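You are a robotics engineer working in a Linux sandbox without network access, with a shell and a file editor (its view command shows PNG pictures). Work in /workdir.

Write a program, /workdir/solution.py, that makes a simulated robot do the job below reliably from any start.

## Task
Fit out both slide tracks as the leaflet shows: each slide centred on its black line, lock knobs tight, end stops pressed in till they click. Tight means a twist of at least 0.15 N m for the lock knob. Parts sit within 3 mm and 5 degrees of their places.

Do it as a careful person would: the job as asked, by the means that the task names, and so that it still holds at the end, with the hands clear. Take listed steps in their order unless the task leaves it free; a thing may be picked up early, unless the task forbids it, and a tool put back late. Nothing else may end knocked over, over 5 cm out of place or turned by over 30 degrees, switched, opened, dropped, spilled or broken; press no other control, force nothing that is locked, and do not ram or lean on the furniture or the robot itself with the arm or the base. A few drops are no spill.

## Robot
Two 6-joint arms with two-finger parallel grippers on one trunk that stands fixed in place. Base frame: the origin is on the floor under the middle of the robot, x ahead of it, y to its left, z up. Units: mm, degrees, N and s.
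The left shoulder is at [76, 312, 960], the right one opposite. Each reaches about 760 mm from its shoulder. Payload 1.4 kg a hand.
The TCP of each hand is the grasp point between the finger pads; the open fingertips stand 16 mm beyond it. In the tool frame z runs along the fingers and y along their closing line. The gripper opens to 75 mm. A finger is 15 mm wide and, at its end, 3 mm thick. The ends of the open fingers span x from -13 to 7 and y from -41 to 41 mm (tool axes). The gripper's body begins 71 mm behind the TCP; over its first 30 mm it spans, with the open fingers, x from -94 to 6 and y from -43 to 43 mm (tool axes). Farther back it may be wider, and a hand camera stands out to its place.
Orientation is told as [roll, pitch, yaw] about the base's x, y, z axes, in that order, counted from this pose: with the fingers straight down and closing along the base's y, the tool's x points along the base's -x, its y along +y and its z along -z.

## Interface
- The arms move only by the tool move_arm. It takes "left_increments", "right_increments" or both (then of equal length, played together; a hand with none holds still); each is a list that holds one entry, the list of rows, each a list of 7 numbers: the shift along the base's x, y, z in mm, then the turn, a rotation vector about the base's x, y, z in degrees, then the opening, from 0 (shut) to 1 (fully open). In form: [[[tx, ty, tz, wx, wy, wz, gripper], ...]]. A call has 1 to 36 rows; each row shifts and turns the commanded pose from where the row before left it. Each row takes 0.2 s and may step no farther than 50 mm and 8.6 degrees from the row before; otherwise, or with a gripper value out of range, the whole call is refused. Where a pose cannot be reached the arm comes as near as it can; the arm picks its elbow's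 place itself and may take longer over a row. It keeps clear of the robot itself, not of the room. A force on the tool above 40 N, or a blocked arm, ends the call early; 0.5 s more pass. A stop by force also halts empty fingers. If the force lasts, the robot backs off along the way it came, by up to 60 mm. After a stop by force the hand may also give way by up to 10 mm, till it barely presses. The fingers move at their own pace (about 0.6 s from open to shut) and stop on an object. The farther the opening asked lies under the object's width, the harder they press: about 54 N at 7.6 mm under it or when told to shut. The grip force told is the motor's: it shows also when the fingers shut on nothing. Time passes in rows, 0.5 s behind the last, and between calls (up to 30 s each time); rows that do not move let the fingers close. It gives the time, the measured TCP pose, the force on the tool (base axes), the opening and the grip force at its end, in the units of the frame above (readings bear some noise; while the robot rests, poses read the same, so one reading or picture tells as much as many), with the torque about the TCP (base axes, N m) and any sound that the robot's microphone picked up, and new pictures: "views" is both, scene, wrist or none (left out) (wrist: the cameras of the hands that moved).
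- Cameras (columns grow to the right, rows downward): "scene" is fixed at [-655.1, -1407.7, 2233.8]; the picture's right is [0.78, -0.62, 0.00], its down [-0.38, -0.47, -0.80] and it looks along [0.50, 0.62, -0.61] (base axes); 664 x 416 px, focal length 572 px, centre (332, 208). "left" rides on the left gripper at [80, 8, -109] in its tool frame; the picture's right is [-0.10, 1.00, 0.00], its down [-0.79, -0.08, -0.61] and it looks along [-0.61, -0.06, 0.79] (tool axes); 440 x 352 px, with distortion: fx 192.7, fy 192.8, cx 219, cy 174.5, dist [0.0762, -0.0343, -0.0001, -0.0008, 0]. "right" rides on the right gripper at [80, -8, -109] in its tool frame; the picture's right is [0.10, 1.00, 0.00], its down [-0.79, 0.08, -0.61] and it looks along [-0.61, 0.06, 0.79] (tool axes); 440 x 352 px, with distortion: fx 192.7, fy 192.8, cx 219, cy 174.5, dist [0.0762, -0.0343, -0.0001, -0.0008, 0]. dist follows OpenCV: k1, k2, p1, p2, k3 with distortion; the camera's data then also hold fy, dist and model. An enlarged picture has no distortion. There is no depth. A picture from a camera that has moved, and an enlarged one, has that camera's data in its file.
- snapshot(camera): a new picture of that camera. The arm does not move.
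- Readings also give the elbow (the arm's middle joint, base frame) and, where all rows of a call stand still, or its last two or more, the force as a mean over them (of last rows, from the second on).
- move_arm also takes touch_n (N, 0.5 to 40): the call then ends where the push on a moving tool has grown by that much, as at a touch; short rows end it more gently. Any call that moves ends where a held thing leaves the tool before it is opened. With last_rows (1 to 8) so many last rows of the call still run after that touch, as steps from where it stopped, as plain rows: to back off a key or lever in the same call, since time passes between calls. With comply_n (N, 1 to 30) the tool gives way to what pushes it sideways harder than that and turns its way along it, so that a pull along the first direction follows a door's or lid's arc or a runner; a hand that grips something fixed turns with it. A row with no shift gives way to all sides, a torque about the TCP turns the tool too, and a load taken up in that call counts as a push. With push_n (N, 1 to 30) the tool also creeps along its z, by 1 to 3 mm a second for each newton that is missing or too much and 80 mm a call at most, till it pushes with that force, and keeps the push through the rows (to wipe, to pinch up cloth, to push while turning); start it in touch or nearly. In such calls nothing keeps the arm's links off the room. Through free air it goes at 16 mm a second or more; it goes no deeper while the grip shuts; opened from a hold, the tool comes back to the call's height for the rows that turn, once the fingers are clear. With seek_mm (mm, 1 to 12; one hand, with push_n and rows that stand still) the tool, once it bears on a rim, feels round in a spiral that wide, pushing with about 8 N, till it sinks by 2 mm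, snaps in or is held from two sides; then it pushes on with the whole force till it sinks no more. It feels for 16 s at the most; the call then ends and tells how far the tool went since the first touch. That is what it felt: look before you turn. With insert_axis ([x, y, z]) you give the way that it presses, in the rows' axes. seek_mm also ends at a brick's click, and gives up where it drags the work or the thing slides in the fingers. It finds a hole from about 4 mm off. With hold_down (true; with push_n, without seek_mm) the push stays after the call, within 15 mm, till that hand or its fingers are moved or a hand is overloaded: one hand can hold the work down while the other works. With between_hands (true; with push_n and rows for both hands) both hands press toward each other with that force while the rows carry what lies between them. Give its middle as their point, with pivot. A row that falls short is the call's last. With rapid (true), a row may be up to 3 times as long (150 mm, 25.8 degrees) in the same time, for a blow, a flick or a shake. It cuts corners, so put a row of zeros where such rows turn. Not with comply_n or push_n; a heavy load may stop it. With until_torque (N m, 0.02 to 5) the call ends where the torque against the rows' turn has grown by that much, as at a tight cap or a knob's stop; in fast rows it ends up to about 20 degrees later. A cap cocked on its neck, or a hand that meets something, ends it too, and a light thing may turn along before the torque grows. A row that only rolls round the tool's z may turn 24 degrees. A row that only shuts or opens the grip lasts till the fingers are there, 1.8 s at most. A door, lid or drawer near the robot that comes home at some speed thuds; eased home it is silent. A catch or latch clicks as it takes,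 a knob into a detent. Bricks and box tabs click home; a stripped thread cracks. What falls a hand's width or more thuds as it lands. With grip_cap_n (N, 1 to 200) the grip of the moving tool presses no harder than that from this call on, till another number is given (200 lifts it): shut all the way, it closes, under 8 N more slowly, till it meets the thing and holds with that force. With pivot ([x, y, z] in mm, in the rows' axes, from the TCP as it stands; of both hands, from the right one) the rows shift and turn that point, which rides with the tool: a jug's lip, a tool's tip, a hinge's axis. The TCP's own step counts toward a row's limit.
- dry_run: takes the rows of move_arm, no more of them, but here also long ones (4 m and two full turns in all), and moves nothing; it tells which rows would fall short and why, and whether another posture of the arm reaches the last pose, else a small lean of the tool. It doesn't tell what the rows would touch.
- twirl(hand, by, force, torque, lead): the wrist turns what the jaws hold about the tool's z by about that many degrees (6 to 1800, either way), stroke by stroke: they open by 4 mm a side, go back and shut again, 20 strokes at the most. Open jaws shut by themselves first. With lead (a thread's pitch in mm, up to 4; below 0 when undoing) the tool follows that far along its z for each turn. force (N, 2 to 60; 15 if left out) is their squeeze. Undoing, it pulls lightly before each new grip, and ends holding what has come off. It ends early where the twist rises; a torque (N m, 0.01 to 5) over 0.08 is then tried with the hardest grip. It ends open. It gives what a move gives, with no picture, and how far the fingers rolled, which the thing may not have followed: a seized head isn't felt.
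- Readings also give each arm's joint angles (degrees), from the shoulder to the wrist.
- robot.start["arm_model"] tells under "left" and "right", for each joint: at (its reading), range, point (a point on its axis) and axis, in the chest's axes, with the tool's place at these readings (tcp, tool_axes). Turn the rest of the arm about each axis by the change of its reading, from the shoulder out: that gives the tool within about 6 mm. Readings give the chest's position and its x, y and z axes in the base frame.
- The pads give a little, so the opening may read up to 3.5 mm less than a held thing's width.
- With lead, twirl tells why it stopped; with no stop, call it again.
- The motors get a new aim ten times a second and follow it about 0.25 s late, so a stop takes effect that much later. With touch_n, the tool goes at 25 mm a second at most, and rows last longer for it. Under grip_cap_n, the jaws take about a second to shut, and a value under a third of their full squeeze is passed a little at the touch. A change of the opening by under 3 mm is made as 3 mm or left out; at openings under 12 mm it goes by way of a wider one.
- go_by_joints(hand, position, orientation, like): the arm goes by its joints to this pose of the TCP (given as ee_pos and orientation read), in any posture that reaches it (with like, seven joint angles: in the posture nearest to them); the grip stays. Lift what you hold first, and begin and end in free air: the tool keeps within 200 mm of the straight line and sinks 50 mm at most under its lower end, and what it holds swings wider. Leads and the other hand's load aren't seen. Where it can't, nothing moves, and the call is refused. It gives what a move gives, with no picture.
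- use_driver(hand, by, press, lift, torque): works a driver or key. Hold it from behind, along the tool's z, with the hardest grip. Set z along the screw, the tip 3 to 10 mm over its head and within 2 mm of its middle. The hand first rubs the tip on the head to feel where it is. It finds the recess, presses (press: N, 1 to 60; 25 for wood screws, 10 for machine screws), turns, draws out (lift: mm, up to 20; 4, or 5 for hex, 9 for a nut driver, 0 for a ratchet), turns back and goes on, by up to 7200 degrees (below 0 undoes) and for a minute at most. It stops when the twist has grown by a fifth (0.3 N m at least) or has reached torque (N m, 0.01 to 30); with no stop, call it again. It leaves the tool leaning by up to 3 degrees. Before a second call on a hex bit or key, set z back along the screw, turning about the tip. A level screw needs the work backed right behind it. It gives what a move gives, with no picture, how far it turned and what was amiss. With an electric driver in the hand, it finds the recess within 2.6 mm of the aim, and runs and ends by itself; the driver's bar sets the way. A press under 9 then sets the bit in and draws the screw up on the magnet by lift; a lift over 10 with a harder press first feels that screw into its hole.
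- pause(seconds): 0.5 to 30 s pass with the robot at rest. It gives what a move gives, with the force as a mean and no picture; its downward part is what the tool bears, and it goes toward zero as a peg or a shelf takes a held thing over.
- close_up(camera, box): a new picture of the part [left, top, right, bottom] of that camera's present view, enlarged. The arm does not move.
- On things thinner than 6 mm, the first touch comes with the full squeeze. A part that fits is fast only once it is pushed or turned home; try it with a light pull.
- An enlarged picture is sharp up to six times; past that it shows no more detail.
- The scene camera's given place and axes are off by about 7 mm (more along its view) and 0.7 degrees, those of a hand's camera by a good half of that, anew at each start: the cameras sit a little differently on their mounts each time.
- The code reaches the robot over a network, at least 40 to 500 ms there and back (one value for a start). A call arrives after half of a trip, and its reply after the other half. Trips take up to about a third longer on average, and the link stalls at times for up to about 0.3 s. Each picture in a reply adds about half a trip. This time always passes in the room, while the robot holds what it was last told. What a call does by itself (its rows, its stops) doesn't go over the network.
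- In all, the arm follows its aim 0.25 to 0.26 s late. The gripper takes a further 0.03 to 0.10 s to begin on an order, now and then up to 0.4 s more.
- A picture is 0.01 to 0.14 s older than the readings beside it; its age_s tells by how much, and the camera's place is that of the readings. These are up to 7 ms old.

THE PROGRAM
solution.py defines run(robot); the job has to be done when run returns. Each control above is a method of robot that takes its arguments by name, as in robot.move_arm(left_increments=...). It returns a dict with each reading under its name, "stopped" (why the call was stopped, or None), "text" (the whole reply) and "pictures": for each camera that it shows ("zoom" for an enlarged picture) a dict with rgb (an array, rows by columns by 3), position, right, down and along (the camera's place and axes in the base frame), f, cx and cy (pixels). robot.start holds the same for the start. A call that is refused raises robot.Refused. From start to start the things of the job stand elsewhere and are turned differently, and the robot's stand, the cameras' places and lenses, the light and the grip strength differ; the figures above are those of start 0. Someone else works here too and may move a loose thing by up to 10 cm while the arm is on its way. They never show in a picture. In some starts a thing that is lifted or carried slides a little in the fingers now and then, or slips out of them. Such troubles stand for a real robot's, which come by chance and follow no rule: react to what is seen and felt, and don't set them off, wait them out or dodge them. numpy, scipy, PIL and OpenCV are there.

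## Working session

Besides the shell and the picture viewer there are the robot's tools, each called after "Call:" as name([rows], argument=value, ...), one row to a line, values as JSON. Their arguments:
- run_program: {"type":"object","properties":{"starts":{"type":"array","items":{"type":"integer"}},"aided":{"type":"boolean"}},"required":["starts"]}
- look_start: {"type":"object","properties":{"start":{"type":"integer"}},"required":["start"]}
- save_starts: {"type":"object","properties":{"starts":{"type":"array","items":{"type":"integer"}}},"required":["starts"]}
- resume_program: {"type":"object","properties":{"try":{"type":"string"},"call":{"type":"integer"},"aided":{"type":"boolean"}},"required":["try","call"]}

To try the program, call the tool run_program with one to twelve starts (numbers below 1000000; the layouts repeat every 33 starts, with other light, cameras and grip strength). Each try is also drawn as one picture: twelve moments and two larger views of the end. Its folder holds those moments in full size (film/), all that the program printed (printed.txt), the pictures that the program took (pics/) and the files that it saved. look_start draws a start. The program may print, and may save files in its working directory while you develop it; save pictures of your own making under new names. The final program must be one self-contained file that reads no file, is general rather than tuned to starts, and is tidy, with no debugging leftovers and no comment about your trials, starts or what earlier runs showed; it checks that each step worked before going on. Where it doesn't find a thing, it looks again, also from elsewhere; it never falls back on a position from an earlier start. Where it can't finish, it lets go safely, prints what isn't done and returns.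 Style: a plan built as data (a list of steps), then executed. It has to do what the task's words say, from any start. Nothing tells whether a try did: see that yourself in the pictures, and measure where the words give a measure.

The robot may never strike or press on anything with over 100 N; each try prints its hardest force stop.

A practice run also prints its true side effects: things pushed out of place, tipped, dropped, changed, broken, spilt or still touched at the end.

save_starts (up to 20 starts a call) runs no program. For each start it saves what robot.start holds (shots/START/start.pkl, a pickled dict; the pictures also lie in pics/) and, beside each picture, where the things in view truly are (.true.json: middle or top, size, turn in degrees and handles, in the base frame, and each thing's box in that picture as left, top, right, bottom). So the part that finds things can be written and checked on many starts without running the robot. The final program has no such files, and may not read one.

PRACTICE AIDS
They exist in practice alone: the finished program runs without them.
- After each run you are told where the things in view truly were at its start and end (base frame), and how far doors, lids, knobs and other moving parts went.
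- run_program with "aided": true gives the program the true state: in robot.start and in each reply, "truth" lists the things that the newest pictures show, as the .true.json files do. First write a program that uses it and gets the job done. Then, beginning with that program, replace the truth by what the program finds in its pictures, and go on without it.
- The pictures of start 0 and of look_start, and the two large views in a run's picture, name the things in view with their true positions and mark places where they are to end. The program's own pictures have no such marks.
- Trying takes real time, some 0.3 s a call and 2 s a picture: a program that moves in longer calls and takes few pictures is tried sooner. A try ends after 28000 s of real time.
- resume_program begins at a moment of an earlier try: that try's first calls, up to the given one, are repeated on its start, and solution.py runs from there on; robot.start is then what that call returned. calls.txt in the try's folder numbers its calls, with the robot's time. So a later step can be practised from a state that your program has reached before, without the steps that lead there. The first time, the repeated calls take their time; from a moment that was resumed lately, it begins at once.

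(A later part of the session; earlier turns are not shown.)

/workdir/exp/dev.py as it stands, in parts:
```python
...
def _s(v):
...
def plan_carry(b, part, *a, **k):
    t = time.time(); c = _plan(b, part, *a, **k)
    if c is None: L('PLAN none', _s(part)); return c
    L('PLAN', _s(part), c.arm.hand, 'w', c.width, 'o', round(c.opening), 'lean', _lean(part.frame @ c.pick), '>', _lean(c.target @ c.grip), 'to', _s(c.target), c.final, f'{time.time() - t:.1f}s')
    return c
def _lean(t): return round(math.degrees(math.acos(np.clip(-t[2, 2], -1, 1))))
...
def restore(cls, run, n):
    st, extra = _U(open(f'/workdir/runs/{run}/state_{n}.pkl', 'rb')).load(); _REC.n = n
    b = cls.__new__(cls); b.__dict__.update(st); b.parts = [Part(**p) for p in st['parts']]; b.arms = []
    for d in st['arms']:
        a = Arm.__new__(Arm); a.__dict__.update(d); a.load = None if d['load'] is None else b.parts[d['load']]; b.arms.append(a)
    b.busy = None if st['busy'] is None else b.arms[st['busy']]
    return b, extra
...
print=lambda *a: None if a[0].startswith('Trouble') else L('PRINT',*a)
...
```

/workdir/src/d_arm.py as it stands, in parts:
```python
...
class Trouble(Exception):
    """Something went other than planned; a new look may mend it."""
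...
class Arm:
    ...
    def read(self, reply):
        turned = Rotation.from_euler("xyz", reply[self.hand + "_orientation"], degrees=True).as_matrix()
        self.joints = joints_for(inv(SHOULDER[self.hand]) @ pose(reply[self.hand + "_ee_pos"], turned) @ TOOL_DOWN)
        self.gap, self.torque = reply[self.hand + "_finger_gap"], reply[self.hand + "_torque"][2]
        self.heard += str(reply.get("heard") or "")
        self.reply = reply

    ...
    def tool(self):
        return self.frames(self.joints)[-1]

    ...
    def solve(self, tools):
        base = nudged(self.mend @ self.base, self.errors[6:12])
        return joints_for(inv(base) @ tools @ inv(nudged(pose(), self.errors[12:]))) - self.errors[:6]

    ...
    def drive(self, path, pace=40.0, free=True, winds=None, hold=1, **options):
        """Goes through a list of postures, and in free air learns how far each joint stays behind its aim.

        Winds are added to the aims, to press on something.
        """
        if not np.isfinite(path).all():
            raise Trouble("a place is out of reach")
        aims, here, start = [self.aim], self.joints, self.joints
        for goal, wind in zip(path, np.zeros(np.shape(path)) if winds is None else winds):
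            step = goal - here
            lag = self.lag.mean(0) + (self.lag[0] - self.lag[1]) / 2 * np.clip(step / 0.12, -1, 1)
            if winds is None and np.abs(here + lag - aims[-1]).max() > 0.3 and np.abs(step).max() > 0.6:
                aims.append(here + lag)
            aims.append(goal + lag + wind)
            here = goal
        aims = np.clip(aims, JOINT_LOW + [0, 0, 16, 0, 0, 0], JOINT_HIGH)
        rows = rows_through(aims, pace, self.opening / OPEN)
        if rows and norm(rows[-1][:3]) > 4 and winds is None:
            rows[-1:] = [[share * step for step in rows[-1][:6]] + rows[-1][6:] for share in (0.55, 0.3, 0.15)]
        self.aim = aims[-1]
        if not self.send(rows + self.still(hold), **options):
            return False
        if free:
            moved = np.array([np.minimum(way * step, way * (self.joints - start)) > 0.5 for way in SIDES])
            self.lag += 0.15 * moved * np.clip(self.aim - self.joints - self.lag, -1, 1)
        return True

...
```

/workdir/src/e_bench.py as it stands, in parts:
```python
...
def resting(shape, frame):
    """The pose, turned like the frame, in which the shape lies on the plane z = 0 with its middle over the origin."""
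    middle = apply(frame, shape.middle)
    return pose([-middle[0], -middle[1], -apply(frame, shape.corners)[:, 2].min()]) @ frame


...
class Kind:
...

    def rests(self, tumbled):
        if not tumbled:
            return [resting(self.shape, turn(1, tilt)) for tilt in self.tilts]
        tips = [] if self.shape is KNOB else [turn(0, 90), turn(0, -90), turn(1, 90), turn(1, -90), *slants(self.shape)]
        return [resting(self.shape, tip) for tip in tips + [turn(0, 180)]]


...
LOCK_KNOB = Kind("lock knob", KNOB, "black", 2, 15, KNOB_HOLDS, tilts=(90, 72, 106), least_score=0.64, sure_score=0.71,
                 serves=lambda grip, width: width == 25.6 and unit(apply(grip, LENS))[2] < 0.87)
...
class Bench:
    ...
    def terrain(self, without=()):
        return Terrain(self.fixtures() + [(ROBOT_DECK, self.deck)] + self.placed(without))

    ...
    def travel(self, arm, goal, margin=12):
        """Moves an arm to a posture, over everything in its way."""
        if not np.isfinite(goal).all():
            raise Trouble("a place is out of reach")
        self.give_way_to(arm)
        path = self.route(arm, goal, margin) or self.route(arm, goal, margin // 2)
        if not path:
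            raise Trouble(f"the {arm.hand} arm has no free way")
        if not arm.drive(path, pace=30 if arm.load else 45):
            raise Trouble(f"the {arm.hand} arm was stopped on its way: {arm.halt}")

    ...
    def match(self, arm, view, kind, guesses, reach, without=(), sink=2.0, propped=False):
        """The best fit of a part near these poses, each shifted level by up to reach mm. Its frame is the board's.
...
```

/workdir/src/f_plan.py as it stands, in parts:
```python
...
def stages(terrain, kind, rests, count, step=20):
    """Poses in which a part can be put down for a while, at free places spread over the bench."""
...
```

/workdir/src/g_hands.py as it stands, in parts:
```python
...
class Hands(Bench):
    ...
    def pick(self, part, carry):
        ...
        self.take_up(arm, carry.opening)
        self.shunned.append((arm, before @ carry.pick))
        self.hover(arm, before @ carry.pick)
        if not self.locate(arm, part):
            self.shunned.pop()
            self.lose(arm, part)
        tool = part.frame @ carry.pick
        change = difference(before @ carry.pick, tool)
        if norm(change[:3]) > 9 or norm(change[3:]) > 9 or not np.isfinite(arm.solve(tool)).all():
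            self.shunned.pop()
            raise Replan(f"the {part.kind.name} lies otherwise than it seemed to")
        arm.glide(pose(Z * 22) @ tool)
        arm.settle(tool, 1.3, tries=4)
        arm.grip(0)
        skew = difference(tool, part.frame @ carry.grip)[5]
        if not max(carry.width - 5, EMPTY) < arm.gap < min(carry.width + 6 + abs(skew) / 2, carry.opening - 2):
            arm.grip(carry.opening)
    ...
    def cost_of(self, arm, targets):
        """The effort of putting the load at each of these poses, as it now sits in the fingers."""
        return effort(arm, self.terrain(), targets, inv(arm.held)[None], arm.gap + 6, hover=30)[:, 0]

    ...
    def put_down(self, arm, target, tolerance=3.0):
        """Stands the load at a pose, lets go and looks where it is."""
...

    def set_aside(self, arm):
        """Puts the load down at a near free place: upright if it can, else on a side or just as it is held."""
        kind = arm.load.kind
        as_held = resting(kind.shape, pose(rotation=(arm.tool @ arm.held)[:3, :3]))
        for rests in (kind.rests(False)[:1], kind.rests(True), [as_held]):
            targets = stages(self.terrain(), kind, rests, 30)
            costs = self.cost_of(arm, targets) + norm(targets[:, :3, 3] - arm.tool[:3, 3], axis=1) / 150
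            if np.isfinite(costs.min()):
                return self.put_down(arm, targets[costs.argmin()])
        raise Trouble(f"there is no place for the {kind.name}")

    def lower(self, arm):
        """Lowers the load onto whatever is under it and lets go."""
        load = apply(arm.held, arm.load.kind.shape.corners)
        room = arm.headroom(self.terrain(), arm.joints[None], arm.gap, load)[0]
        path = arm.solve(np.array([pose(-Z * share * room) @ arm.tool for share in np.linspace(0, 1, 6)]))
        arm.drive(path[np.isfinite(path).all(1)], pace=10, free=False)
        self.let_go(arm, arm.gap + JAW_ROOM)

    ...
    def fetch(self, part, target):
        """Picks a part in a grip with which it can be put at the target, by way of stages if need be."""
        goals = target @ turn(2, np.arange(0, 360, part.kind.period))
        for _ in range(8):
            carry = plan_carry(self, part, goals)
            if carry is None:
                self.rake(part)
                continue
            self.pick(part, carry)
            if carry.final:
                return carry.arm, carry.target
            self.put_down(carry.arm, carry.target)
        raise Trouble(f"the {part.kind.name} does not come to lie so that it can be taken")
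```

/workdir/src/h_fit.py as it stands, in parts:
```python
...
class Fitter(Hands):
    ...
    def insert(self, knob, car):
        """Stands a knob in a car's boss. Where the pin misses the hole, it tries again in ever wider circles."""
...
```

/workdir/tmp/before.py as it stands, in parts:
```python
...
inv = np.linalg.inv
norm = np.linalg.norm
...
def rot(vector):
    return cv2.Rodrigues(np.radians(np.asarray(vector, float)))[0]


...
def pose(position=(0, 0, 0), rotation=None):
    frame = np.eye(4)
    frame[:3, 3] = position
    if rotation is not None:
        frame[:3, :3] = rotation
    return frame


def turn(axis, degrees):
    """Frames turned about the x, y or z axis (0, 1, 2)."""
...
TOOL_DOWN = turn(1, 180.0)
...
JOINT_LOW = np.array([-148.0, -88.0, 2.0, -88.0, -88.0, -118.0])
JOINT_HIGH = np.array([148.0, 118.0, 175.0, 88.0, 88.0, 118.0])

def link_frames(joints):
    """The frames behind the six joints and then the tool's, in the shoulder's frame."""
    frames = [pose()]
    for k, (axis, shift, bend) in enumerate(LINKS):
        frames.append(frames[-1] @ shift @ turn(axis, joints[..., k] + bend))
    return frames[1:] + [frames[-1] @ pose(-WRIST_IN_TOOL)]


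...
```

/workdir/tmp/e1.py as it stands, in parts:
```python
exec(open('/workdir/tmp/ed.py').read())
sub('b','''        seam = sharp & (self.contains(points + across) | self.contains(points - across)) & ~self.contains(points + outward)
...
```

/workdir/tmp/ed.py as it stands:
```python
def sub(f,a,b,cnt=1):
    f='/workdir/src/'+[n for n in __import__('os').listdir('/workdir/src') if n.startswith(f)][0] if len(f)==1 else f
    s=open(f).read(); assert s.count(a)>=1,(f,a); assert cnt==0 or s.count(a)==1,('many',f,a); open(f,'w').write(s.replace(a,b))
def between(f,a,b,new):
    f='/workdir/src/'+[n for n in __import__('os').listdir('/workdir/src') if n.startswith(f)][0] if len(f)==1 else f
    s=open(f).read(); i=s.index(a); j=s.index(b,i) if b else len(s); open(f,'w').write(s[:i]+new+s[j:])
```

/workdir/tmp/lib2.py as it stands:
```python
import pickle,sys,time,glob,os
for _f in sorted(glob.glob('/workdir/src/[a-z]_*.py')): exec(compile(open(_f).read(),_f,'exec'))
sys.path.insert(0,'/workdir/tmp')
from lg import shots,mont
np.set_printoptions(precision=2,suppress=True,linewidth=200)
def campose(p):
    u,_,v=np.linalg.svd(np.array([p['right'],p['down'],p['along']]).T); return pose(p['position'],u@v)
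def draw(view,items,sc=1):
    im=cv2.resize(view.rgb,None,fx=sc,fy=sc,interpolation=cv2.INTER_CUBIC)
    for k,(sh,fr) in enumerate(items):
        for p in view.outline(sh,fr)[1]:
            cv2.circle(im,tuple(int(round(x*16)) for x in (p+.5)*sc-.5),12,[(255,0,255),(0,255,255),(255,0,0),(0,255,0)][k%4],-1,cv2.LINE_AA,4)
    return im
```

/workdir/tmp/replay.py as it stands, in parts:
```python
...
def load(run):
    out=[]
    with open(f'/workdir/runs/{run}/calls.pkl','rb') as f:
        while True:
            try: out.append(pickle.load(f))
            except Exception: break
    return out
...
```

```bash
cd /workdir && cat tmp/sh.sh; W=200 bash tmp/sh.sh 043_start106 540 572 "note|match|settle" | head -60
```

```text
#!/bin/bash
# sh.sh run from to [grep -v pattern]
awk -v a=${2:-0} -v b=${3:-99999} '{n=$1+0} /^ *[0-9]+ /{cur=n} cur>=a && cur<=b' /workdir/runs/$1/dev.txt | grep -Ev "${4:-NOTHING}|^ +~|^    [a-z]|File .*in w$|match ->| note | settle |SAVED|^ *[0-9]+ +\} -> None *$| RAISED " | sed -E 's/ +/ /g; s/\[ /[/g; s/ \]/]/g; s/ dq\[[^]]*\]//; s/-> None//; s/drive -> True/dr/; s/ t[0-9.]+ n[0-9]+ / /; s/locate (\w+) <[^>]*> [^>]*-> /loc \1 /; s/\[real [0-9]+\]//; s/-0\.([] ])/0\1/g; s/\.([] ])/\1/g; s/ T-?[0-9.]+$//; s/grip_cap_n=//' | { [ -z "$Q" ] && sed -E 's/ q\[[^]]*\]//' || cat; } | cut -c1-${W:-150}
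 541 loc right True <green eye slide [-47.7 -75.4 0.2][0 0 -90.2]> last 0.78/240 TRUTH d[-0.7 -0.4 0.2] yaw 90.0 tilt 0
 542 dr r dp[0.6 -0.8 0.4] at[-50.9 -76.2 32] F[-3.4, -3.0, 0.4] gap40.3
 543 dr r dp[-0.9 -1.4 -2.7] at[-51.7 -77.6 74.3] F[0.2, -0.1, -1.3] gap40.3
 545 loc right True <green eye slide [-47.7 -75.4 0][0 0 -90.2]> last 0.90/231 TRUTH d[-0.7 0.6 0] yaw 90.0 tilt 0
 545 } -> True 
 545 STEP screw a lock knob tight in the port hinge car 
 545 insert <lock knob [176.1 245.6 0.5][-51.1 77.2 52.7]> <hinge car [49.6 -1.2 -1.1][0 0 -90]> { 
 545 PLAN <lock knob [176.1 245.6 0.5][-51.1 77.2 52.7]> left w 42.0 o 67 lean 45 > 45 to [13 202.2 12.2][-90.7 52.4 90.7] False 1.0s
 545 pick <lock knob [176.1 245.6 0.5][-51.1 77.2 52.7]> Carry { 
 546 dr r dp[-0.2 0.9 2.6] at[-289.3 -555.1 242.4] F[2.4, -0.5, 1.0] gap40.3
 547 grip 66.65 -> True gap 66.7 force 0.1 at[-286.4 354.1 241.5]
 548 dr l dp[0 -0.6 0.5] at[166.1 236.7 52] F[-5.5, -1.6, 1.0] gap66.7
 549 loc left True <lock knob [178.3 242 0.6][-51.7 77.5 52.8]> last 0.85/123 TRUTH d[1.9 -2.9 0.3] yaw -23.0 tilt 90
 550 dr l dp[-0.2 0.7 0.6] at[168.2 234.3 29.2] F[-0.8, 0.4, 0.4] gap66.7
 551 dr l dp[-1.9 0.8 -1.8] at[166.5 234.4 4.9] F[-2.9, 0.4, 2.3] gap66.9
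 552 dr l dp[-1.3 0.5 0.1] at[167 234.2 6.7] F[-2.1, -0.3, 0.2] gap66.7
 553 dr l dp[0.9 0.9 1.1] at[169.3 234.5 7.8] F[1.8, 0.6, 0.4] gap66.7
 554 grip 0 -> True gap 43.0 force 60.2 at[169.2 234.3 7.9]
 555 dr l dp[0.7 0.9 -1.2] at[169.9 235.2 51.6] F[-2.0, 0.5, -1.0] gap43.0
 556 see_load left otherwise=([4 12.8 4.9][-107.4 -28.3 -43.8],[2.1 13.7 6.9][-96.2 -31.9 -39.5]) -> True [4 10.9 4.3][-105.1 11.1 -16.3] -> [178.4 243.4 45.9][-22 99.5 82.3] last 0.78/107 TRUTH d[1.8
 556 put_down left [13 202.2 12.2][-90.7 52.4 90.7] { 
 557 >> {'stopped': 'stopped in row 35 (left hand): the force on the tool passed its limit at 47 N (the readings are from after the stop);
 558 drive -> False l dp[-9.8 -3.2 9.5] at[2.1 186.7 52.8] F[-0.2, -0.8, 1.8] gap43.0
 558 TROUBLE Trouble('the left arm was stopped on its way: stopped in row 35 (left hand): the force on the tool passed its 
 558 recover False { 
 559 dr l dp[2 -1.7 0.2] at[4.1 185 98.1] F[1.4, -0.1, -3.2] gap43.0
 559 set_aside left { 
 559 TROUBLE Trouble('there is no place for the lock knob') 
 559 recover False { 
 560 dr l dp[3.8 -1.5 1.3] at[7.9 183.6 144.4] F[-0.7, 0.1, -2.1] gap43.0
 560 set_aside left { 
 560 TROUBLE Trouble('there is no place for the lock knob') 
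 560 recover False { 
 561 dr l dp[1.4 -0.9 0.9] at[9.3 182.7 190.3] F[-0.4, 0.0, -2.9] gap43.0
 561 set_aside left { 
 561 TROUBLE Trouble('there is no place for the lock knob') 
 561 recover True { 
 562 dr l dp[0.7 0.2 -5] at[10 182.9 60] F[-0.8, 0.1, 2.8] gap43.0
 563 grip 57.00 -> True gap 57.0 force 0.0 at[10.1 182.8 60.1]
 564 dr l dp[1.4 -0.6 0.5] at[11.5 182.2 105.6] F[1.6, -0.3, -2.2] gap57.0
 564 insert <lock knob [10.8 195.3 60.4][-81 46.2 97.8]> <hinge car [49.6 -1.2 -1.1][0 0 -90]> { 
 564 PLAN <lock knob [10.8 195.3 60.4][-81 46.2 97.8]> left w 25.6 o 40 lean 42 > 38 to [49.6 -19.8 65.4][0 0 -30] True 0.3s
 564 pick <lock knob [10.8 195.3 60.4][-81 46.2 97.8]> Carry { 
 565 grip 39.60 -> True gap 40.0 force 0.0 at[11.6 182.3 106.4]
 567 dr l dp[0.1 -1.1 -1.7] at[7.9 199.3 110.4] F[0.5, -0.7, 1.3] gap40.0
 568 loc left True <lock knob [40.5 198.7 12.3][-94.1 50.3 92.8]> last 0.40/140 TRUTH d[-0.7 0 0.5] yaw 33.0 tilt 90
 568 TROUBLE Replan('the lock knob lies otherwise than it seemed to') 
 568 insert <lock knob [40.5 198.7 12.3][-94.1 50.3 92.8]> <hinge car [49.6 -1.2 -1.1][0 0 -90]> { 
 568 PLAN <lock knob [40.5 198.7 12.3][-94.1 50.3 92.8]> left w 25.6 o 40 lean 46 > 45 to [49.6 -19.8 65.4][0 0 15] True 0.3s
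 568 pick <lock knob [40.5 198.7 12.3][-94.1 50.3 92.8]> Carry { 
 569 dr l dp[2.2 0 -2.8] at[39.1 204.1 60.8] F[-2.2, -1.7, 1.8] gap40.0
 570 loc left True <lock knob [40.5 198.9 12.7][-93 50.5 92.6]> last 0.88/118 TRUTH d[-0.8 0.1 0.8] yaw 33.0 tilt 90
 571 dr l dp[2.7 0.3 -1] at[39.7 204.6 40.1] F[-1.9, -1.2, 2.4] gap40.0
 572 dr l dp[-1.3 -0.8 -2.9] at[35.8 203.4 16.2] F[-1.6, -0.4, 2.3] gap40.0
```

```bash
cd /workdir && grep -E "^ *(55[5-9]|56[0-4]) " runs/043_start106/dev.txt | grep -E "drive|>>" | cut -c1-250; python - <<'E'
import sys; sys.path.insert(0,'tmp')
from replay import load
import numpy as np
np.set_printoptions(precision=1,suppress=True,linewidth=200)
for n,name,kw,r in load('043_start106'):
    if n==557:
        print(r['text'][:1500]); rows=np.array(kw['left_increments'][0]); print(len(rows)); print(rows[-14:])
E
ls runs/043_start106/film | head -20
```

```text
 555    drive -> True l t911.4 n2 q[10. 71. 40. 37. 36. 49.] dq[ 0.07  0.74 -1.27  0.71 -0.01  0.03] dp[ 0.7  0.9 -1.2] at[169.9 235.2  51.6] F[-2.0, 0.5, -1.0] gap43.0 T0.05
 557     >> {'stopped': 'stopped in row 35 (left hand): the force on the tool passed its limit at 47 N (the readings are from after the stop);
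 558    drive -> False l t920.9 n3 q[-15.  45. 141. -85. -31.  20.] dq[-2.62 -9.57  1.57 16.11 -4.49  5.62] dp[-9.8 -3.2  9.5] at[  2.1 186.7  52.8] F[-0.2, -0.8, 1.8] gap43.0 T0.1
 559   drive -> True l t923.1 n2 q[-15.  34. 143. -75. -31.  20.] dq[-0.14  0.4  -0.38 -0.39  0.02 -0.01] dp[ 2.  -1.7  0.2] at[  4.1 185.   98.1] F[1.4, -0.1, -3.2] gap43.0 T-0.01
 560   drive -> True l t925.5 n2 q[-15.  22. 142. -64. -31.  20.] dq[-0.07  0.56 -0.77 -0.32 -0.07 -0.11] dp[ 3.8 -1.5  1.3] at[  7.9 183.6 144.4] F[-0.7, 0.1, -2.1] gap43.0 T0.02
 561   drive -> True l t927.6 n2 q[-15.  13. 139. -52. -31.  20.] dq[-0.05  0.27 -0.11 -0.67  0.03 -0.02] dp[ 1.4 -0.9  0.9] at[  9.3 182.7 190.3] F[-0.4, 0.0, -2.9] gap43.0 T0.0
 562   drive -> True l t932.7 n6 q[-15.  45. 140. -84. -31.  20.] dq[ 0.05  0.97 -0.56  0.05 -0.02 -0.05] dp[ 0.7  0.2 -5. ] at[ 10.  182.9  60. ] F[-0.8, 0.1, 2.8] gap43.0 T-0.03
 564   drive -> True l t936.1 n2 q[-15.  33. 141. -74. -31.  20.] dq[-0.09  0.34 -0.3  -0.43 -0.23 -0.04] dp[ 1.4 -0.6  0.5] at[ 11.5 182.2 105.6] F[1.6, -0.3, -2.2] gap57.0 T-0.02
time_s: 920.0
left_ee_pos: [507.4, 286.1, 812.7]
left_orientation: [68.5, -62.0, -53.9]
left_contact_force: [-1.1, -1.9, 2.1]
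left_torque: [-0.06, 0.74, 0.26]
left_finger_gap: 43.0
left_finger_force: 60.3
left_joint angles: [14.5, 45.5, 0.0, 140.9, -84.9, 120.9, -20.3]
left_elbow: [262.0, 247.8, 1145.1]
right_ee_pos: [217.5, -457.7, 994.3]
right_orientation: [0.1, -10.4, -45.3]
right_contact_force: [0.4, -0.9, 0.0]
right_torque: [0.0, -0.02, -0.03]
right_finger_gap: 40.3
right_finger_force: 0.1
right_joint angles: [-45.1, -10.7, 0.0, 110.1, 70.2, 89.9, 0.2]
right_elbow: [39.9, -280.1, 1219.1]
left joints allow a turn about the tool's z of: [60.0, -50.0]
chest position: [-0.1, -0.0, 960.0]
chest axes: [[1.0, 0.0, 0.0001], [0.0, 1.0, 0.0001], [-0.0001, -0.0001, 1.0]]
stops so far: 1, the hardest at 47 N
stopped in row 35 (left hand): the force on the tool passed its limit at 47 N (the readings are from after the stop); the commanded pose is now the measured one
36
[[-27.3   3.2  -1.6  -2.2  -3.2   2.8   0. ]
 [-28.6   4.8  -2.1  -2.4  -3.2   2.7   0. ]
 [  5.3  -0.2  -5.8   0.8   1.1  -0.5   0. ]
 [ 11.5  -1.7 -20.3   0.4   1.4   0.    0. ]
 [ 10.   -1.3 -22.1   0.4   1.4   0.    0. ]
 [  8.3  -0.8 -23.7   0.3   1.5  -0.    0. ]
 [  6.4  -0.3 -25.2   0.3   1.5   0.    0. ]
 [  4.2   0.3 -26.5   0.3   1.5   0.    0. ]
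 [  1.9   0.8 -27.6   0.3   1.5   0.    0. ]
 [ -0.6   1.4 -28.4   0.3   1.5   0.    0. ]
 [ -3.2   1.9 -28.9   0.3   1.5   0.    0. ]
 [ -3.2   1.4 -16.1   0.2   0.8   0.    0. ]
 [ -1.8   0.7  -8.8   0.1   0.4   0.    0. ]
 [ -0.9   0.4  -4.4   0.    0.2   0.    0. ]]
00_0s.png
01_57s.png
02_134s.png
03_217s.png
04_340s.png
05_523s.png
06_807s.png
07_1000s.png
08_1237s.png
09_1523s.png
10_1985s.png
11_2367s.png
```

```bash
cd /workdir && W=200 bash tmp/sh.sh 043_start103 578 600 "note|match|settle" | head -44; for s in 85:735 105:515 107:753; do grep -B7 "TROUBLE Trouble('a place is out" runs/043_start${s%%:*}/dev.txt | grep -v "match\|note" | cut -c1-220; done
```

```text
 578 dr r dp[0 0 -0.8] at[-48 -75.6 29.7] F[1.5, 1.5, -0.6] gap40.3
 579 dr r dp[1.8 0.6 -1.1] at[-46.1 -75 73.6] F[-0.1, 0.3, -1.2] gap40.3
 581 loc right True <green eye slide [-48 -75.4 0][0 0 -90.1]> last 0.85/222 TRUTH d[0 -0.4 0] yaw 90.0 tilt 0
 581 } -> True 
 581 STEP screw a lock knob tight in the port hinge car 
 581 insert <lock knob [108.2 213.9 2.4][-57.8 51.7 83.1]> <hinge car [48.8 -0.8 -0.9][0 0 -89.9]> { 
 581 PLAN <lock knob [108.2 213.9 2.4][-57.8 51.7 83.1]> left w 25.6 o 51 lean 34 > 53 to [17.6 343.8 0.2][-76.6 64.3 76.6] False 1.0s
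 581 pick <lock knob [108.2 213.9 2.4][-57.8 51.7 83.1]> Carry { 
 582 dr r dp[2.3 0 0.9] at[-291.7 -360.2 239.9] F[1.6, -0.7, 1.5] gap40.3
 583 grip 50.54 -> True gap 50.9 force 0.0 at[-285.7 546.4 239.2]
 584 dr l dp[5.5 -1.9 4.2] at[111.7 218.3 61.6] F[-6.1, 2.2, 0.4] gap50.9
 585 loc left True <lock knob [109.1 209.6 3.3][-57.3 51.6 83]> last 0.78/97 TRUTH d[1.4 -3.5 0.3] yaw -101.0 tilt 69
 586 dr l dp[0.5 -0.6 0.7] at[107.6 215.1 36] F[-2.1, 0.5, 0.7] gap50.9
 587 dr l dp[0.1 1.1 -0.9] at[107.2 216.8 12.3] F[0.7, -0.3, 2.6] gap50.9
 588 grip 0 -> True gap 27.0 force 53.1 at[103.3 211.9 13.7]
 589 dr l dp[-1.5 -0.2 -3.9] at[101.8 211.7 54.8] F[-1.8, -0.3, -1.9] gap26.8
 590 see_load left otherwise=([0.7 -0.8 11.8][-143 -49.8 -42.1],[0.2 -0.4 12][-161.1 -35.8 -51.7]) -> True [-2.9 0 10.5][-150.8 -12 -30.2] -> [106.9 204.9 47.6][-45.5 67.1 110.2] last 0.90/72 TRUTH d[
 590 put_down left [17.6 343.8 0.2][-76.6 64.3 76.6] { 
 591 dr l dp[-1.7 0 -2] at[9.4 352.5 29.7] F[1.1, -0.2, 2.4] gap26.8
 592 see_load left None -> True [-2.8 0 10.5][-150.7 -12 -30.3] -> [16.3 344.5 28.3][-76.4 64.3 77.1] last 0.91/72 TRUTH d[-4.3 2.7 -0.8] yaw -163.0 tilt 88
 592 TROUBLE Trouble('the lock knob has slid in the fingers') 
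 592 recover False { 
 593 dr l dp[-0.2 0 -0.3] at[9.7 353.1 74.6] F[-1.4, 0.1, -1.0] gap26.8
 593 set_aside left { 
 593 TROUBLE Trouble('there is no place for the lock knob') 
 593 recover False { 
 594 dr l dp[-0.6 0.1 -0.4] at[9 353.2 119.2] F[-0.3, -0.6, -3.0] gap26.8
 594 set_aside left { 
 594 TROUBLE Trouble('there is no place for the lock knob') 
 594 recover False { 
 595 dr l dp[-0.5 -0.7 -0.9] at[8.5 352.5 163.3] F[0.5, -0.7, -2.0] gap26.8
 595 set_aside left { 
 595 TROUBLE Trouble('there is no place for the lock knob') 
 595 recover True { 
 596 dr l dp[-3.6 -0.4 -1.6] at[5 352.1 36.7] F[-0.3, 0.8, 1.5] gap26.8
 597 grip 40.80 -> True gap 40.9 force 0.1 at[5.7 352 36.1]
 598 dr l dp[0.3 -0.1 0.9] at[6 351.9 82] F[-0.3, -0.6, -2.1] gap40.9
 598 insert <lock knob [-52.3 318 1][-90.9 49.9 93.5]> <hinge car [48.8 -0.8 -0.9][0 0 -89.9]> { 
 598 PLAN <lock knob [-52.3 318 1][-90.9 49.9 93.5]> left w 25.6 o 43 lean 28 > 60 to [48.8 -19.4 65.6][0 0 -59.9] True 0.4s
 598 pick <lock knob [-52.3 318 1][-90.9 49.9 93.5]> Carry { 
 599 grip 43.36 -> True gap 43.9 force 0.0 at[6.1 351.9 82.3]
 600 dr l dp[-2.4 0.4 -1.8] at[-56.1 322.4 52.1] F[-0.9, 0.2, 1.4] gap43.9
 733    grip 0 -> True gap 23.1 force 58.2 at[112.9 393.3   7.6]
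 734    drive -> True l t1287.1 n2 q[-14.  58.  59.  58.   5.  35.] dq[ 0.18  0.35 -0.05 -0.01  0.06  0.1 ] dp[-0.3  1.5 -2.6] at[112.6 394.9  50. ] F[3.7, -0.7, -1.3] gap23.1 T0.02
 735    see_load left otherwise=() -> True [-2.  -0.4  8.8][ 10.5 -80.9 -11.5] -> [114.2 392.3  41.6][ 28.1  90.4 -49.1] last 0.85/111 TRUTH d[ 1.  -0.1 -0.2] yaw 41.0 tilt 90
 735   } -> None 
 735   put_down left [117.6 423.8   0.2][-76.6  64.3  76.6] { [real 1632]
 735   put_down RAISED Trouble('a place is out of reach')
 735  insert RAISED Trouble('a place is out of reach')
 735  TROUBLE Trouble('a place is out of reach') 
 513    grip 0 -> True gap 41.2 force 51.0 at[ 71.4 268.9  11.1]
 514    drive -> True l t758.2 n2 q[-0. 59. 56. 53. 22. 60.] dq[ 0.02  0.31  0.25 -0.08 -0.21 -0.08] dp[-1.8  0.8 -3.9] at[ 69.6 269.7  52.1] F[-0.3, -0.5, -0.9] gap41.2 T0.01
 515    see_load left otherwise=() -> True [ -0.7 -13.8   7.8][ 46.9 -96.5  96.8] -> [ 57.7 260.8  45.5][ 93.5 -29.  -71.8] last 0.92/110 TRUTH d[ 0.3 -1.   2.4] yaw 116.0 tilt 90
 515   } -> None 
 515   put_down left [-17.6 356.2   0.2][ 61.9  73.7 -61.9] { [real 980]
 515   put_down RAISED Trouble('a place is out of reach')
 515  insert RAISED Trouble('a place is out of reach')
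 515  TROUBLE Trouble('a place is out of reach') 
 751    grip 0 -> True gap 10.7 force 49.7 at[180. 271.  26.]
 752    drive -> True l t1110.5 n2 q[-14.  58.  68.   1. -12.  -7.] dq[ 0.1   0.47 -0.19  0.23  0.    0.09] dp[-0.7  1.4 -4.4] at[179.3 272.4  66.6] F[-1.4, 1.0, -2.2] gap10.7 T-0.02
 753    see_load left otherwise=([18.2 -0.  23. ][ 0.  52.5  0. ],[18.2 -0.  23. ][41.  41.  83.1]) -> True [19.3 -0.1 23.9][ 0.3 52.4  0.1] -> [185.8 272.2  36. ][  -0.3 -179.8   -0.2] last 0.92/108 TRUTH d[ 0.8 -1.8  2
 753   } -> None 
 753   put_down left [-57.6 423.8   0.2][-61.9  73.7  61.9] { [real 1348]
 753   put_down RAISED Trouble('a place is out of reach')
 753  insert RAISED Trouble('a place is out of reach')
 753  TROUBLE Trouble('a place is out of reach') 
```

```bash
cd /workdir && python - <<'E'
import glob,re,numpy as np
LOW=np.array([-148,-88,2,-88,-88,-118.]);HIGH=np.array([148,118,175,88,88,118.])
tot=0;out=[]
for d in sorted(glob.glob('runs/0[34][0-9]_start*')):
    if int(d[5:8])<38: continue
    try: lines=open(d+'/dev.txt').read().split('\n')
    except: continue
    ctx=''
    for l in lines:
        m=re.match(r' *(\d+) +(\w+) .*\{',l)
        if m: ctx=m.group(2)
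        m=re.search(r'^ *(\d+).*drive -> (\w+).* q\[([^]]*)\] dq\[([^]]*)\] dp\[([^]]*)\]',l)
        if not m: continue
        q=np.array(m.group(3).split(),float); dq=np.array(m.group(4).split(),float); g=q-dq; tot+=1
        ex=np.maximum(LOW-g,g-HIGH)
        if ex.max()>0: out.append((d[5:],m.group(1),ctx,m.group(2),int(ex.argmax()),round(ex.max(),1),' '.join(m.group(5).split())))
print(tot,len(out))
for o in out[:40]: print(*o)
E
```

```text
23506 1
043_start106 558 put_down False 3 13.1 -9.8 -3.2 9.5
```

```bash
cd /workdir && cp -r src old/src_043 && python - <<'E'
exec(open('/workdir/tmp/ed.py').read())
sub('a','''def link_frames(joints):''','''def within_limits(joints):
    return ((joints > JOINT_LOW - 2) & (joints < JOINT_HIGH + 2)).all(-1)


def link_frames(joints):''')
sub('d','''        if not np.isfinite(path).all():
            raise Trouble("a place is out of reach")''','''        if not within_limits(np.reshape(path, (-1, 6))).all():
            raise Trouble("a place is out of reach")''')
sub('e','''        if not np.isfinite(goal).all():
            raise Trouble("a place is out of reach")''','''        if not within_limits(goal):
            raise Trouble("a place is out of reach")''')
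sub('e','''    def rests(self, tumbled):''','''    def alike(self, frame):
        """The poses in which the part fills the same room as in this one."""
        return frame @ turn(2, np.arange(0, 360, self.period))

    def rests(self, tumbled):''')
sub('g','not np.isfinite(arm.solve(tool)).all():','not within_limits(arm.solve(tool)):')
sub('g','arm.drive(path[np.isfinite(path).all(1)], pace=10, free=False)','arm.drive(path[within_limits(path)], pace=10, free=False)')
between('g','    def set_aside(self, arm):','    def lower(self, arm):','''    def set_aside(self, arm):
        """Puts the load down at a near free place: upright if it can, else on a side or just as it is held."""
        kind = arm.load.kind
        as_held = [resting(kind.shape, pose(rotation=(turn(1, lean) @ TOOL_DOWN @ arm.held)[:3, :3]))
                   for lean in (0, -25, 25)]
        choices = [kind.alike(kind.rests(False)[0]), kind.rests(True)]
        for rests in choices + [pose(Z * rise) @ as_held for rise in (0, 5, 10)]:
            targets = stages(self.terrain(), kind, rests, 30)
            costs = self.cost_of(arm, targets) + norm(targets[:, :3, 3] - arm.tool[:3, 3], axis=1) / 150
            if np.isfinite(costs.min()):
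                return self.put_down(arm, targets[costs.argmin()])
        raise Trouble(f"there is no place for the {kind.name}")

''')
sub('g','''        goals = target @ turn(2, np.arange(0, 360, part.kind.period))
        for _ in range(8):
            carry = plan_carry(self, part, goals)''','''        for _ in range(8):
            carry = plan_carry(self, part, part.kind.alike(target))''')
sub('g','''            if carry.final:
                return carry.arm, carry.target
            self.put_down(carry.arm, carry.target)''','''            places = part.kind.alike(carry.target)
            place = places[self.cost_of(carry.arm, places).argmin()]
            if carry.final:
                return carry.arm, place
            self.put_down(carry.arm, place)''')
E
sed -n '/def set_aside/,/def cheapest/p' src/g_hands.py | head -40; cat tmp/dv.py; ls runs/043_start106/state* runs/043_start103/state*
```

```text
    def set_aside(self, arm):
        """Puts the load down at a near free place: upright if it can, else on a side or just as it is held."""
        kind = arm.load.kind
        as_held = [resting(kind.shape, pose(rotation=(turn(1, lean) @ TOOL_DOWN @ arm.held)[:3, :3]))
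                   for lean in (0, -25, 25)]
        choices = [kind.alike(kind.rests(False)[0]), kind.rests(True)]
        for rests in choices + [pose(Z * rise) @ as_held for rise in (0, 5, 10)]:
            targets = stages(self.terrain(), kind, rests, 30)
            costs = self.cost_of(arm, targets) + norm(targets[:, :3, 3] - arm.tool[:3, 3], axis=1) / 150
            if np.isfinite(costs.min()):
                return self.put_down(arm, targets[costs.argmin()])
        raise Trouble(f"there is no place for the {kind.name}")

    def lower(self, arm):
        """Lowers the load onto whatever is under it and lets go."""
        load = apply(arm.held, arm.load.kind.shape.corners)
        room = arm.headroom(self.terrain(), arm.joints[None], arm.gap, load)[0]
        path = arm.solve(np.array([pose(-Z * share * room) @ arm.tool for share in np.linspace(0, 1, 6)]))
        arm.drive(path[within_limits(path)], pace=10, free=False)
        self.let_go(arm, arm.gap + JAW_ROOM)

    def cheapest(self, frames, tools, gap, part):
exec(open('/workdir/tmp/lib2.py').read())
from replay import *
os.chdir('/workdir/tmp'); exec(open('/workdir/exp/dev.py').read())
def parts_room(arm,t,q,gap,margin=0):
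    out=[]; oh=Terrain.headroom
    def h(s,p,r,m=0):
        v=oh(s,p,r,m); out.append(round(float(v.min()))); return v
    Terrain.headroom=h; arm.headroom(t,np.atleast_2d(q),gap,margin=margin); Terrain.headroom=oh; return out
import builtins; print=builtins.print
runs/043_start103/state_0.pkl
runs/043_start103/state_1007.pkl
runs/043_start103/state_1068.pkl
runs/043_start103/state_1128.pkl
runs/043_start103/state_1141.pkl
runs/043_start103/state_116.pkl
runs/043_start103/state_161.pkl
runs/043_start103/state_212.pkl
runs/043_start103/state_274.pkl
runs/043_start103/state_323.pkl
runs/043_start103/state_387.pkl
runs/043_start103/state_446.pkl
runs/043_start103/state_527.pkl
runs/043_start103/state_581.pkl
runs/043_start103/state_793.pkl
runs/043_start106/state_0.pkl
runs/043_start106/state_103.pkl
runs/043_start106/state_1145.pkl
runs/043_start106/state_1199.pkl
runs/043_start106/state_1238.pkl
runs/043_start106/state_1251.pkl
runs/043_start106/state_147.pkl
runs/043_start106/state_189.pkl
runs/043_start106/state_249.pkl
runs/043_start106/state_300.pkl
runs/043_start106/state_374.pkl
runs/043_start106/state_437.pkl
runs/043_start106/state_486.pkl
runs/043_start106/state_545.pkl
runs/043_start106/state_821.pkl
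```

```bash
cd /workdir && cat > tmp/q1.py <<'E'
exec(open('/workdir/tmp/dv.py').read())
import time
for run,n,call,held,target in (('043_start106',545,556,([4,10.9,4.3],[-105.1,11.1,-16.3]),([13,202.2,12.2],[-90.7,52.4,90.7])),('043_start103',581,592,([-2.8,0,10.5],[-150.7,-12,-30.3]),([17.6,343.8,0.2],[-76.6,64.3,76.6])),
   ):
    b,_=restore(Fitter,run,n); arm=b.arms[1]; b.busy=arm
    for k,name,kw,r in load(run):
        if k<=call and 'left_ee_pos' in r: arm.read(r)
    T=pose(target[0],rot(target[1])); arm.held=pose(held[0],rot(held[1]))
    arm.load=min((p for p in b.parts if p.kind is LOCK_KNOB),key=lambda p:norm(p.middle-arm.tool[:3,3]))
    places=LOCK_KNOB.alike(T); c=b.cost_of(arm,places); print(run,c.round(1))
    print('lean',[ _lean(p@inv(arm.held)) for p in places])
    def pd(a,t): print('put_down',_s(t),'lean',_lean(t@inv(a.held)),'closing z',(t@inv(a.held))[2,1].round(2),'tool z',(t@inv(a.held))[2,3].round(1), b.cost_of(a,t[None]))
    b.put_down=pd; t=time.time(); b.set_aside(arm); print(time.time()-t)
E
python tmp/q1.py
```

```text
043_start106 [inf inf 3.  0.8 3.8 inf inf inf inf inf inf inf inf inf inf inf inf inf inf inf inf inf inf inf]
lean [85, 70, 56, 42, 28, 18, 16, 25, 38, 52, 66, 81, 95, 110, 124, 138, 152, 162, 164, 155, 142, 128, 114, 99]
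put_down [ 30.8 199.   12.2][ 4.2 97.  65.6] lean 42 closing z 0.0 tool z 18.1 [0.78]
0.265125036239624
043_start103 [inf inf inf inf inf inf inf inf inf inf inf inf inf inf inf inf inf inf inf inf inf inf inf inf]
lean [67, 61, 57, 56, 57, 61, 67, 74, 82, 90, 99, 106, 114, 119, 123, 124, 123, 119, 113, 106, 98, 90, 82, 74]
put_down [ 12.3 331.9  18.6][  39.9  -22.5 -143.4] lean 0 closing z -0.0 tool z 29.1 [0.01]
0.3361551761627197
```

```bash
cd /workdir && grep -nE "enter <|push <|TROUBLE|plan_push|cheapest" runs/043_start108/dev.txt | awk '$2>=535 && $2<=720' | sed -E 's/ +/ /g; s/\[real.*//' | cut -c1-170 | head -24; W=130 bash tmp/sh.sh 043_start108 556 585 "note|match|settle|recover" | head -36
```

```text
838: 536 enter <green eye slide [ -47.2 -180.1 -0.7][ 0. 0. 90.1]> -48.00 { 
839: 536 cheapest -> (right,[-25.9 -1.2 22.5][ 123.3 -125. -21.2]) lean 14
863: 555 TROUBLE Trouble('the green eye slide is caught on its way') 
897: 577 enter <green eye slide [ -47.3 -181.9 -1.1][ -0. 0. -89.7]> -48.00 { 
898: 577 cheapest -> (right,[-25.9 -1.2 22.5][ 123.3 -125. -21.2]) lean 14
921: 595 TROUBLE Trouble('the green eye slide is caught on its way') 
953: 615 enter <green eye slide [ -45.2 -183.1 -0.6][ -0. -0. -88.3]> -48.00 { 
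954: 615 cheapest -> (right,[-25.9 -1.2 22.5][ 123.3 -125. -21.2]) lean 14
978: 634 TROUBLE Trouble('the green eye slide is caught on its way') 
1011: 655 enter <green eye slide [ -47.5 -182.1 -0.8][ -0. -0. -89.6]> -48.00 { 
1012: 655 cheapest -> (right,[-25.9 -1.2 22.5][ 123.3 -125. -21.2]) lean 14
1035: 673 TROUBLE Trouble('the green eye slide is caught on its way') 
1040: 675 enter <green eye slide [ -44.1 -166.2 -0.4][ -0. -0. -90.8]> -48.00 { 
1041: 675 cheapest -> (right,[-25.9 -1.2 22.5][ 123.3 -125. -21.2]) lean 14
1060: 689 push <green eye slide [-48. -85.5 -0.2][ 0. -0. -92.3]> -48.00 -75 () { 
1061: 689 plan_push <green eye slide [-48. -85.5 -0.2][ 0. -0. -92.3]> -48.00 -75 () -> (right,[-0. -3.4 31.6][-114.9 114.9 22.9],40.00,-75.00) lean 23
 556 grip 60.00 200 -> True gap 60.0 force 0.1 at[-51.2 -162.6 83.5]
 557 dr r dp[-1.7 -1.1 -1] at[-52.9 -163.7 127.5] F[0.2, -0.2, -2.0] gap60.0
 557 PLAN <green eye slide [-43.8 -166.4 -0.4][0 0 -91.8]> right w 34 o 48 lean 8 > 8 to [-48 -182 0][0 0 -90] True 0.1s
 557 pick <green eye slide [-43.8 -166.4 -0.4][0 0 -91.8]> Carry { 
 558 grip 48.00 -> True gap 48.0 force 0.0 at[-52.3 -163.7 129.7]
 559 dr r dp[-1.9 0.3 0.2] at[-45.7 -167.3 65.7] F[-1.3, -0.9, 1.3] gap48.0
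 560 loc right True <green eye slide [-44.9 -165.2 -1.5][0 0 -91.8]> last 0.81/281 TRUTH d[-0.9 1.8 -1.5] yaw 88.0 tilt 0
 561 dr r dp[-0.4 -0.4 0.4] at[-45.3 -166.8 41.8] F[-0.1, 0.4, 0.7] gap48.0
 562 dr r dp[-0.5 -0.5 -0.8] at[-45.4 -166.9 18.5] F[0.9, 0.1, 0.6] gap48.0
 563 grip 0 -> True gap 33.2 force 52.5 at[-45.6 -166.6 17.1]
 564 dr r dp[-0.8 -0.7 -0.6] at[-44.6 -176 19.8] F[2.2, 2.4, -1.9] gap33.2
 565 dr r dp[-1.5 -0.8 -2.5] at[-46.1 -176.9 62.3] F[-0.4, -0.8, -2.0] gap33.2
 566 see_load right otherwise=() -> True [1 0 18.2][179.5 -0.4 -10.7] -> [-45.6 -175.3 43.9][0.1 0.4 -91.7] last 0.85/277 TRUTH d[
 566 put_down right [-48 -182 0][0 0 -90] tolerance=1.20 { 
 567 dr r dp[-0.1 0.7 0.5] at[-48.1 -182.5 48.7] F[3.2, 1.8, -0.3] gap33.2
 569 see_load right View -> True [0.9 0 18.5][179.5 -0.3 -10.9] -> [-48 -179.5 30.9][-0.1 -0.1 -90] last 0.83/265 TRUTH d[-0.1 0.6
 570 dr r dp[-1.6 -1 -1.1] at[-49.7 -184.4 22.3] F[-0.8, 0.5, 1.2] gap33.2
 571 dr r dp[-3.8 -1.1 -3.9] at[-51.8 -184.5 19.5] F[-3.3, -1.9, 1.3] gap33.2
 572 dr r dp[0.4 -0.1 0.5] at[-47.7 -183.4 23.9] F[1.9, 1.7, -2.4] gap33.2
 573 dr r dp[-0.8 0.6 0.8] at[-48.9 -182.7 18.2] F[1.3, 0.8, 3.4] gap33.2
 574 grip 47.20 -> True gap 47.2 force 0.0 at[-49.2 -182.3 17.4]
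 575 dr r dp[-0.6 -0.9 -1] at[-49.8 -183.2 61.3] F[-0.4, 0.4, -1.2] gap47.2
 577 loc right True <green eye slide [-47.3 -181.9 -1.1][0 0 -89.7]> last 0.81/283 TRUTH d[-0.3 1.1 -1.1] yaw 90.0 tilt 0
 577 enter <green eye slide [-47.3 -181.9 -1.1][0 0 -89.7]> -48.00 { 
 577 cheapest -> (right,[-25.9 -1.2 22.5][123.3 -125 -21.2]) lean 14
 578 grip 60.00 -> True gap 60.4 force 0.1 at[-48.2 -184.1 63.5]
 579 dr r dp[-2.2 0.3 -3.1] at[-50.7 -177.7 65.4] F[2.0, 0.6, 0.7] gap60.4
 581 loc right True <green eye slide [-46.8 -182.7 -0.6][0 0 -90.5]> last 0.85/268 TRUTH d[0.2 0.3 -0.6] yaw 90.0 tilt 0
 582 dr r dp[-0.2 0.4 -0.4] at[-48.2 -178.4 44.1] F[0.4, 0.5, 0.7] gap60.4
 583 dr r dp[-1 0.3 0.7] at[-49 -178.5 29.2] F[-0.4, -0.3, 0.8] gap60.4
 584 dr r dp[-1.9 -1 -1.9] at[-51.1 -157.1 26.7] F[-3.5, -2.4, 1.3] gap60.4
 585 dr r dp[-1.6 -20.7 -4.1] at[-50.8 -152.8 24.4] F[-2.9, -7.4, 1.0] gap60.4
```

```bash
cd /workdir && python - <<'E'
import sys; sys.path.insert(0,'tmp')
from replay import load
import numpy as np
c=np.array([510,100,752]); prev=None
for n,name,kw,r in load('043_start108'):
    if 536<=n<=690:
        ts=[t for t in r.get('truth') or [] if t['name']=='eye slide' and t['centre'][0]<500]
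        if ts:
            t=ts[0]; s=(tuple((np.array(t['centre'])-c).round(1).tolist()),t['yaw'],t['tilt'])
            if s!=prev: print(n,*s,end=' | ')
            prev=s
E
echo; W=110 bash tmp/sh.sh 043_start108 584 595 "note|match|settle|recover" | head -14;  W=110 bash tmp/sh.sh 043_start108 676 689 "note|match|settle|recover" | head -16
for d in runs/0{38,40,42,43}_start*; do n=$(grep -c "TROUBLE.*caught" $d/dev.txt); [ $n -gt 0 ] && echo -n "$(basename $d):$n "; done
```

```text
536 (-47.0, -181.0, 20.0) 90.0 0 | 544 (-45.0, -169.0, 20.0) 83.0 0 | 545 (-45.0, -167.0, 21.0) 83.0 3 | 546 (-45.0, -167.0, 20.0) 83.0 1 | 547 (-45.0, -168.0, 20.0) 83.0 1 | 548 (-45.0, -166.0, 21.0) 85.0 5 | 549 (-45.0, -167.0, 20.0) 87.0 0 | 550 (-44.0, -167.0, 20.0) 88.0 0 | 564 (-44.0, -174.0, 22.0) 89.0 0 | 565 (-46.0, -175.0, 64.0) 89.0 0 | 567 (-48.0, -180.0, 51.0) 90.0 1 | 570 (-49.0, -184.0, 24.0) 90.0 1 | 571 (-51.0, -185.0, 21.0) 90.0 1 | 572 (-47.0, -183.0, 25.0) 90.0 1 | 573 (-47.0, -183.0, 20.0) 90.0 1 | 574 (-47.0, -183.0, 20.0) 90.0 0 | 584 (-44.0, -169.0, 20.0) 82.0 0 | 585 (-43.0, -168.0, 20.0) 84.0 1 | 586 (-43.0, -167.0, 20.0) 89.0 0 | 587 (-43.0, -167.0, 20.0) 88.0 0 | 588 (-43.0, -166.0, 21.0) 87.0 4 | 589 (-43.0, -167.0, 20.0) 88.0 0 | 590 (-43.0, -167.0, 20.0) 88.0 1 | 591 (-43.0, -167.0, 20.0) 88.0 0 | 592 (-43.0, -167.0, 20.0) 89.0 0 | 603 (-43.0, -167.0, 20.0) 88.0 0 | 604 (-43.0, -174.0, 21.0) 89.0 0 | 605 (-44.0, -175.0, 65.0) 89.0 0 | 607 (-48.0, -182.0, 52.0) 90.0 1 | 610 (-48.0, -182.0, 25.0) 90.0 1 | 611 (-49.0, -183.0, 20.0) 90.0 0 | 612 (-45.0, -184.0, 20.0) 92.0 0 | 623 (-43.0, -170.0, 20.0) 81.0 0 | 624 (-43.0, -168.0, 20.0) 84.0 0 | 625 (-42.0, -167.0, 20.0) 88.0 0 | 626 (-43.0, -167.0, 20.0) 87.0 0 | 627 (-43.0, -166.0, 21.0) 87.0 5 | 628 (-43.0,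 -167.0, 20.0) 88.0 0 | 629 (-43.0, -166.0, 22.0) 86.0 5 | 630 (-43.0, -167.0, 20.0) 88.0 0 | 631 (-43.0, -166.0, 20.0) 89.0 0 | 643 (-42.0, -167.0, 20.0) 89.0 0 | 644 (-41.0, -172.0, 23.0) 89.0 0 | 645 (-43.0, -173.0, 66.0) 89.0 0 | 647 (-47.0, -182.0, 54.0) 90.0 1 | 650 (-47.0, -183.0, 26.0) 90.0 1 | 651 (-48.0, -183.0, 20.0) 90.0 1 | 652 (-47.0, -183.0, 20.0) 90.0 0 | 662 (-46.0, -169.0, 20.0) 83.0 0 | 663 (-45.0, -167.0, 20.0) 84.0 0 | 664 (-45.0, -166.0, 21.0) 87.0 4 | 665 (-45.0, -167.0, 20.0) 88.0 0 | 666 (-45.0, -166.0, 22.0) 87.0 6 | 667 (-45.0, -167.0, 20.0) 88.0 0 | 668 (-45.0, -166.0, 22.0) 87.0 5 | 669 (-45.0, -167.0, 20.0) 88.0 0 | 670 (-44.0, -166.0, 20.0) 89.0 0 | 682 (-45.0, -165.0, 22.0) 88.0 8 | 683 (-49.0, -147.0, 20.0) 85.0 0 | 684 (-48.0, -143.0, 20.0) 88.0 0 | 685 (-48.0, -86.0, 20.0) 88.0 0 | 
 584 dr r dp[-1.9 -1 -1.9] at[-51.1 -157.1 26.7] F[-3.5, -2.4, 1.3] gap60.4
 585 dr r dp[-1.6 -20.7 -4.1] at[-50.8 -152.8 24.4] F[-2.9, -7.4, 1.0] gap60.4
 586 dr r dp[1.2 -1.9 0.5] at[-52 -154.7 29] F[3.3, 0.6, -1.9] gap60.4
 587 dr r dp[-3 -19.9 -2.2] at[-52.2 -152 26.3] F[-3.2, -6.6, 1.6] gap60.8
 588 dr r dp[1.3 -3 -1.4] at[-54.9 -155 27.1] F[3.6, -0.2, -1.6] gap60.4
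 589 dr r dp[-6 -19.8 -4] at[-55.2 -151.9 24.5] F[-4.9, -8.0, 1.3] gap60.8
 590 dr r dp[1 -2.4 0.3] at[-58.1 -154.3 28.8] F[3.7, 0.5, -0.7] gap60.4
 591 dr r dp[-9.2 -19.8 -4] at[-58.3 -151.9 24.5] F[-4.3, -6.1, 2.0] gap60.4
 592 dr r dp[-0.2 -0.2 1.4] at[-49.4 -162.5 41.4] F[2.7, 2.7, -0.8] gap60.4
 593 dr r dp[-1.4 -0.5 -1.5] at[-50.7 -163 84.9] F[-0.3, 0.1, -0.7] gap60.4
 595 loc right True <green eye slide [-43 -166.5 -0.2][0 0 -91.9]> last 0.84/300 TRUTH d[0 0.5 -0.2] yaw 89.0 
 595 } -> False 
 595 TROUBLE Trouble('the green eye slide is caught on its way') 
 676 dr r dp[0.5 2.5 2.3] at[-44.9 -159.8 70.8] F[0.2, 0.5, 0.8] gap60.4
 678 loc right True <green eye slide [-44.2 -166.2 -0.2][0 0 -91]> last 0.85/300 TRUTH d[-0.2 -0.2 -0.2] yaw 8
 679 dr r dp[0 -1.1 -0.7] at[-45.4 -163.4 43.9] F[0.3, -0.4, 0.9] gap60.4
 680 dr r dp[-0.3 1.6 1.4] at[-45.7 -160.8 29.9] F[0.7, -1.0, 1.6] gap60.4
 681 dr r dp[-0.8 -19.8 -3.3] at[-49.9 -151.9 25.2] F[-3.2, -5.6, 1.3] gap60.8
 682 dr r dp[1.7 -3.4 1.6] at[-51.4 -155.3 30.1] F[4.4, 0.6, -0.6] gap60.4
 683 dr r dp[-7 -3.1 -2.3] at[-56.2 -135.2 26.2] F[-3.3, -2.0, 0.0] gap60.4
 684 dr r dp[-0.9 -1 0.4] at[-50 -132.1 40.5] F[-0.4, 0.1, -2.2] gap60.4
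 685 dr r dp[-3.7 0.1 -1.4] at[-52.9 -74.1 38.6] F[-5.3, -3.9, -0.4] gap60.4
 686 dr r dp[0.9 0.4 3.5] at[-48.3 -76.6 43.5] F[3.7, 3.0, -0.8] gap60.4
 687 dr r dp[-1.6 -0.6 -1.2] at[-49.8 -77.2 87.3] F[-0.1, -0.1, -1.6] gap60.4
 689 loc right True <green eye slide [-48 -85.5 -0.2][0 0 -92.3]> last 0.86/265 TRUTH d[0 0.5 -0.2] yaw 88.0 t
 689 } -> True 
 689 push <green eye slide [-48 -85.5 -0.2][0 0 -92.3]> -48.00 -75 () { 
 689 plan_push <green eye slide [-48 -85.5 -0.2][0 0 -92.3]> -48.00 -75 () -> (right,[0 -3.4 31.6][-114.9 114.
038_start67:1 040_start78:2 043_start108:4 043_start110:1 043_start112:2 
```

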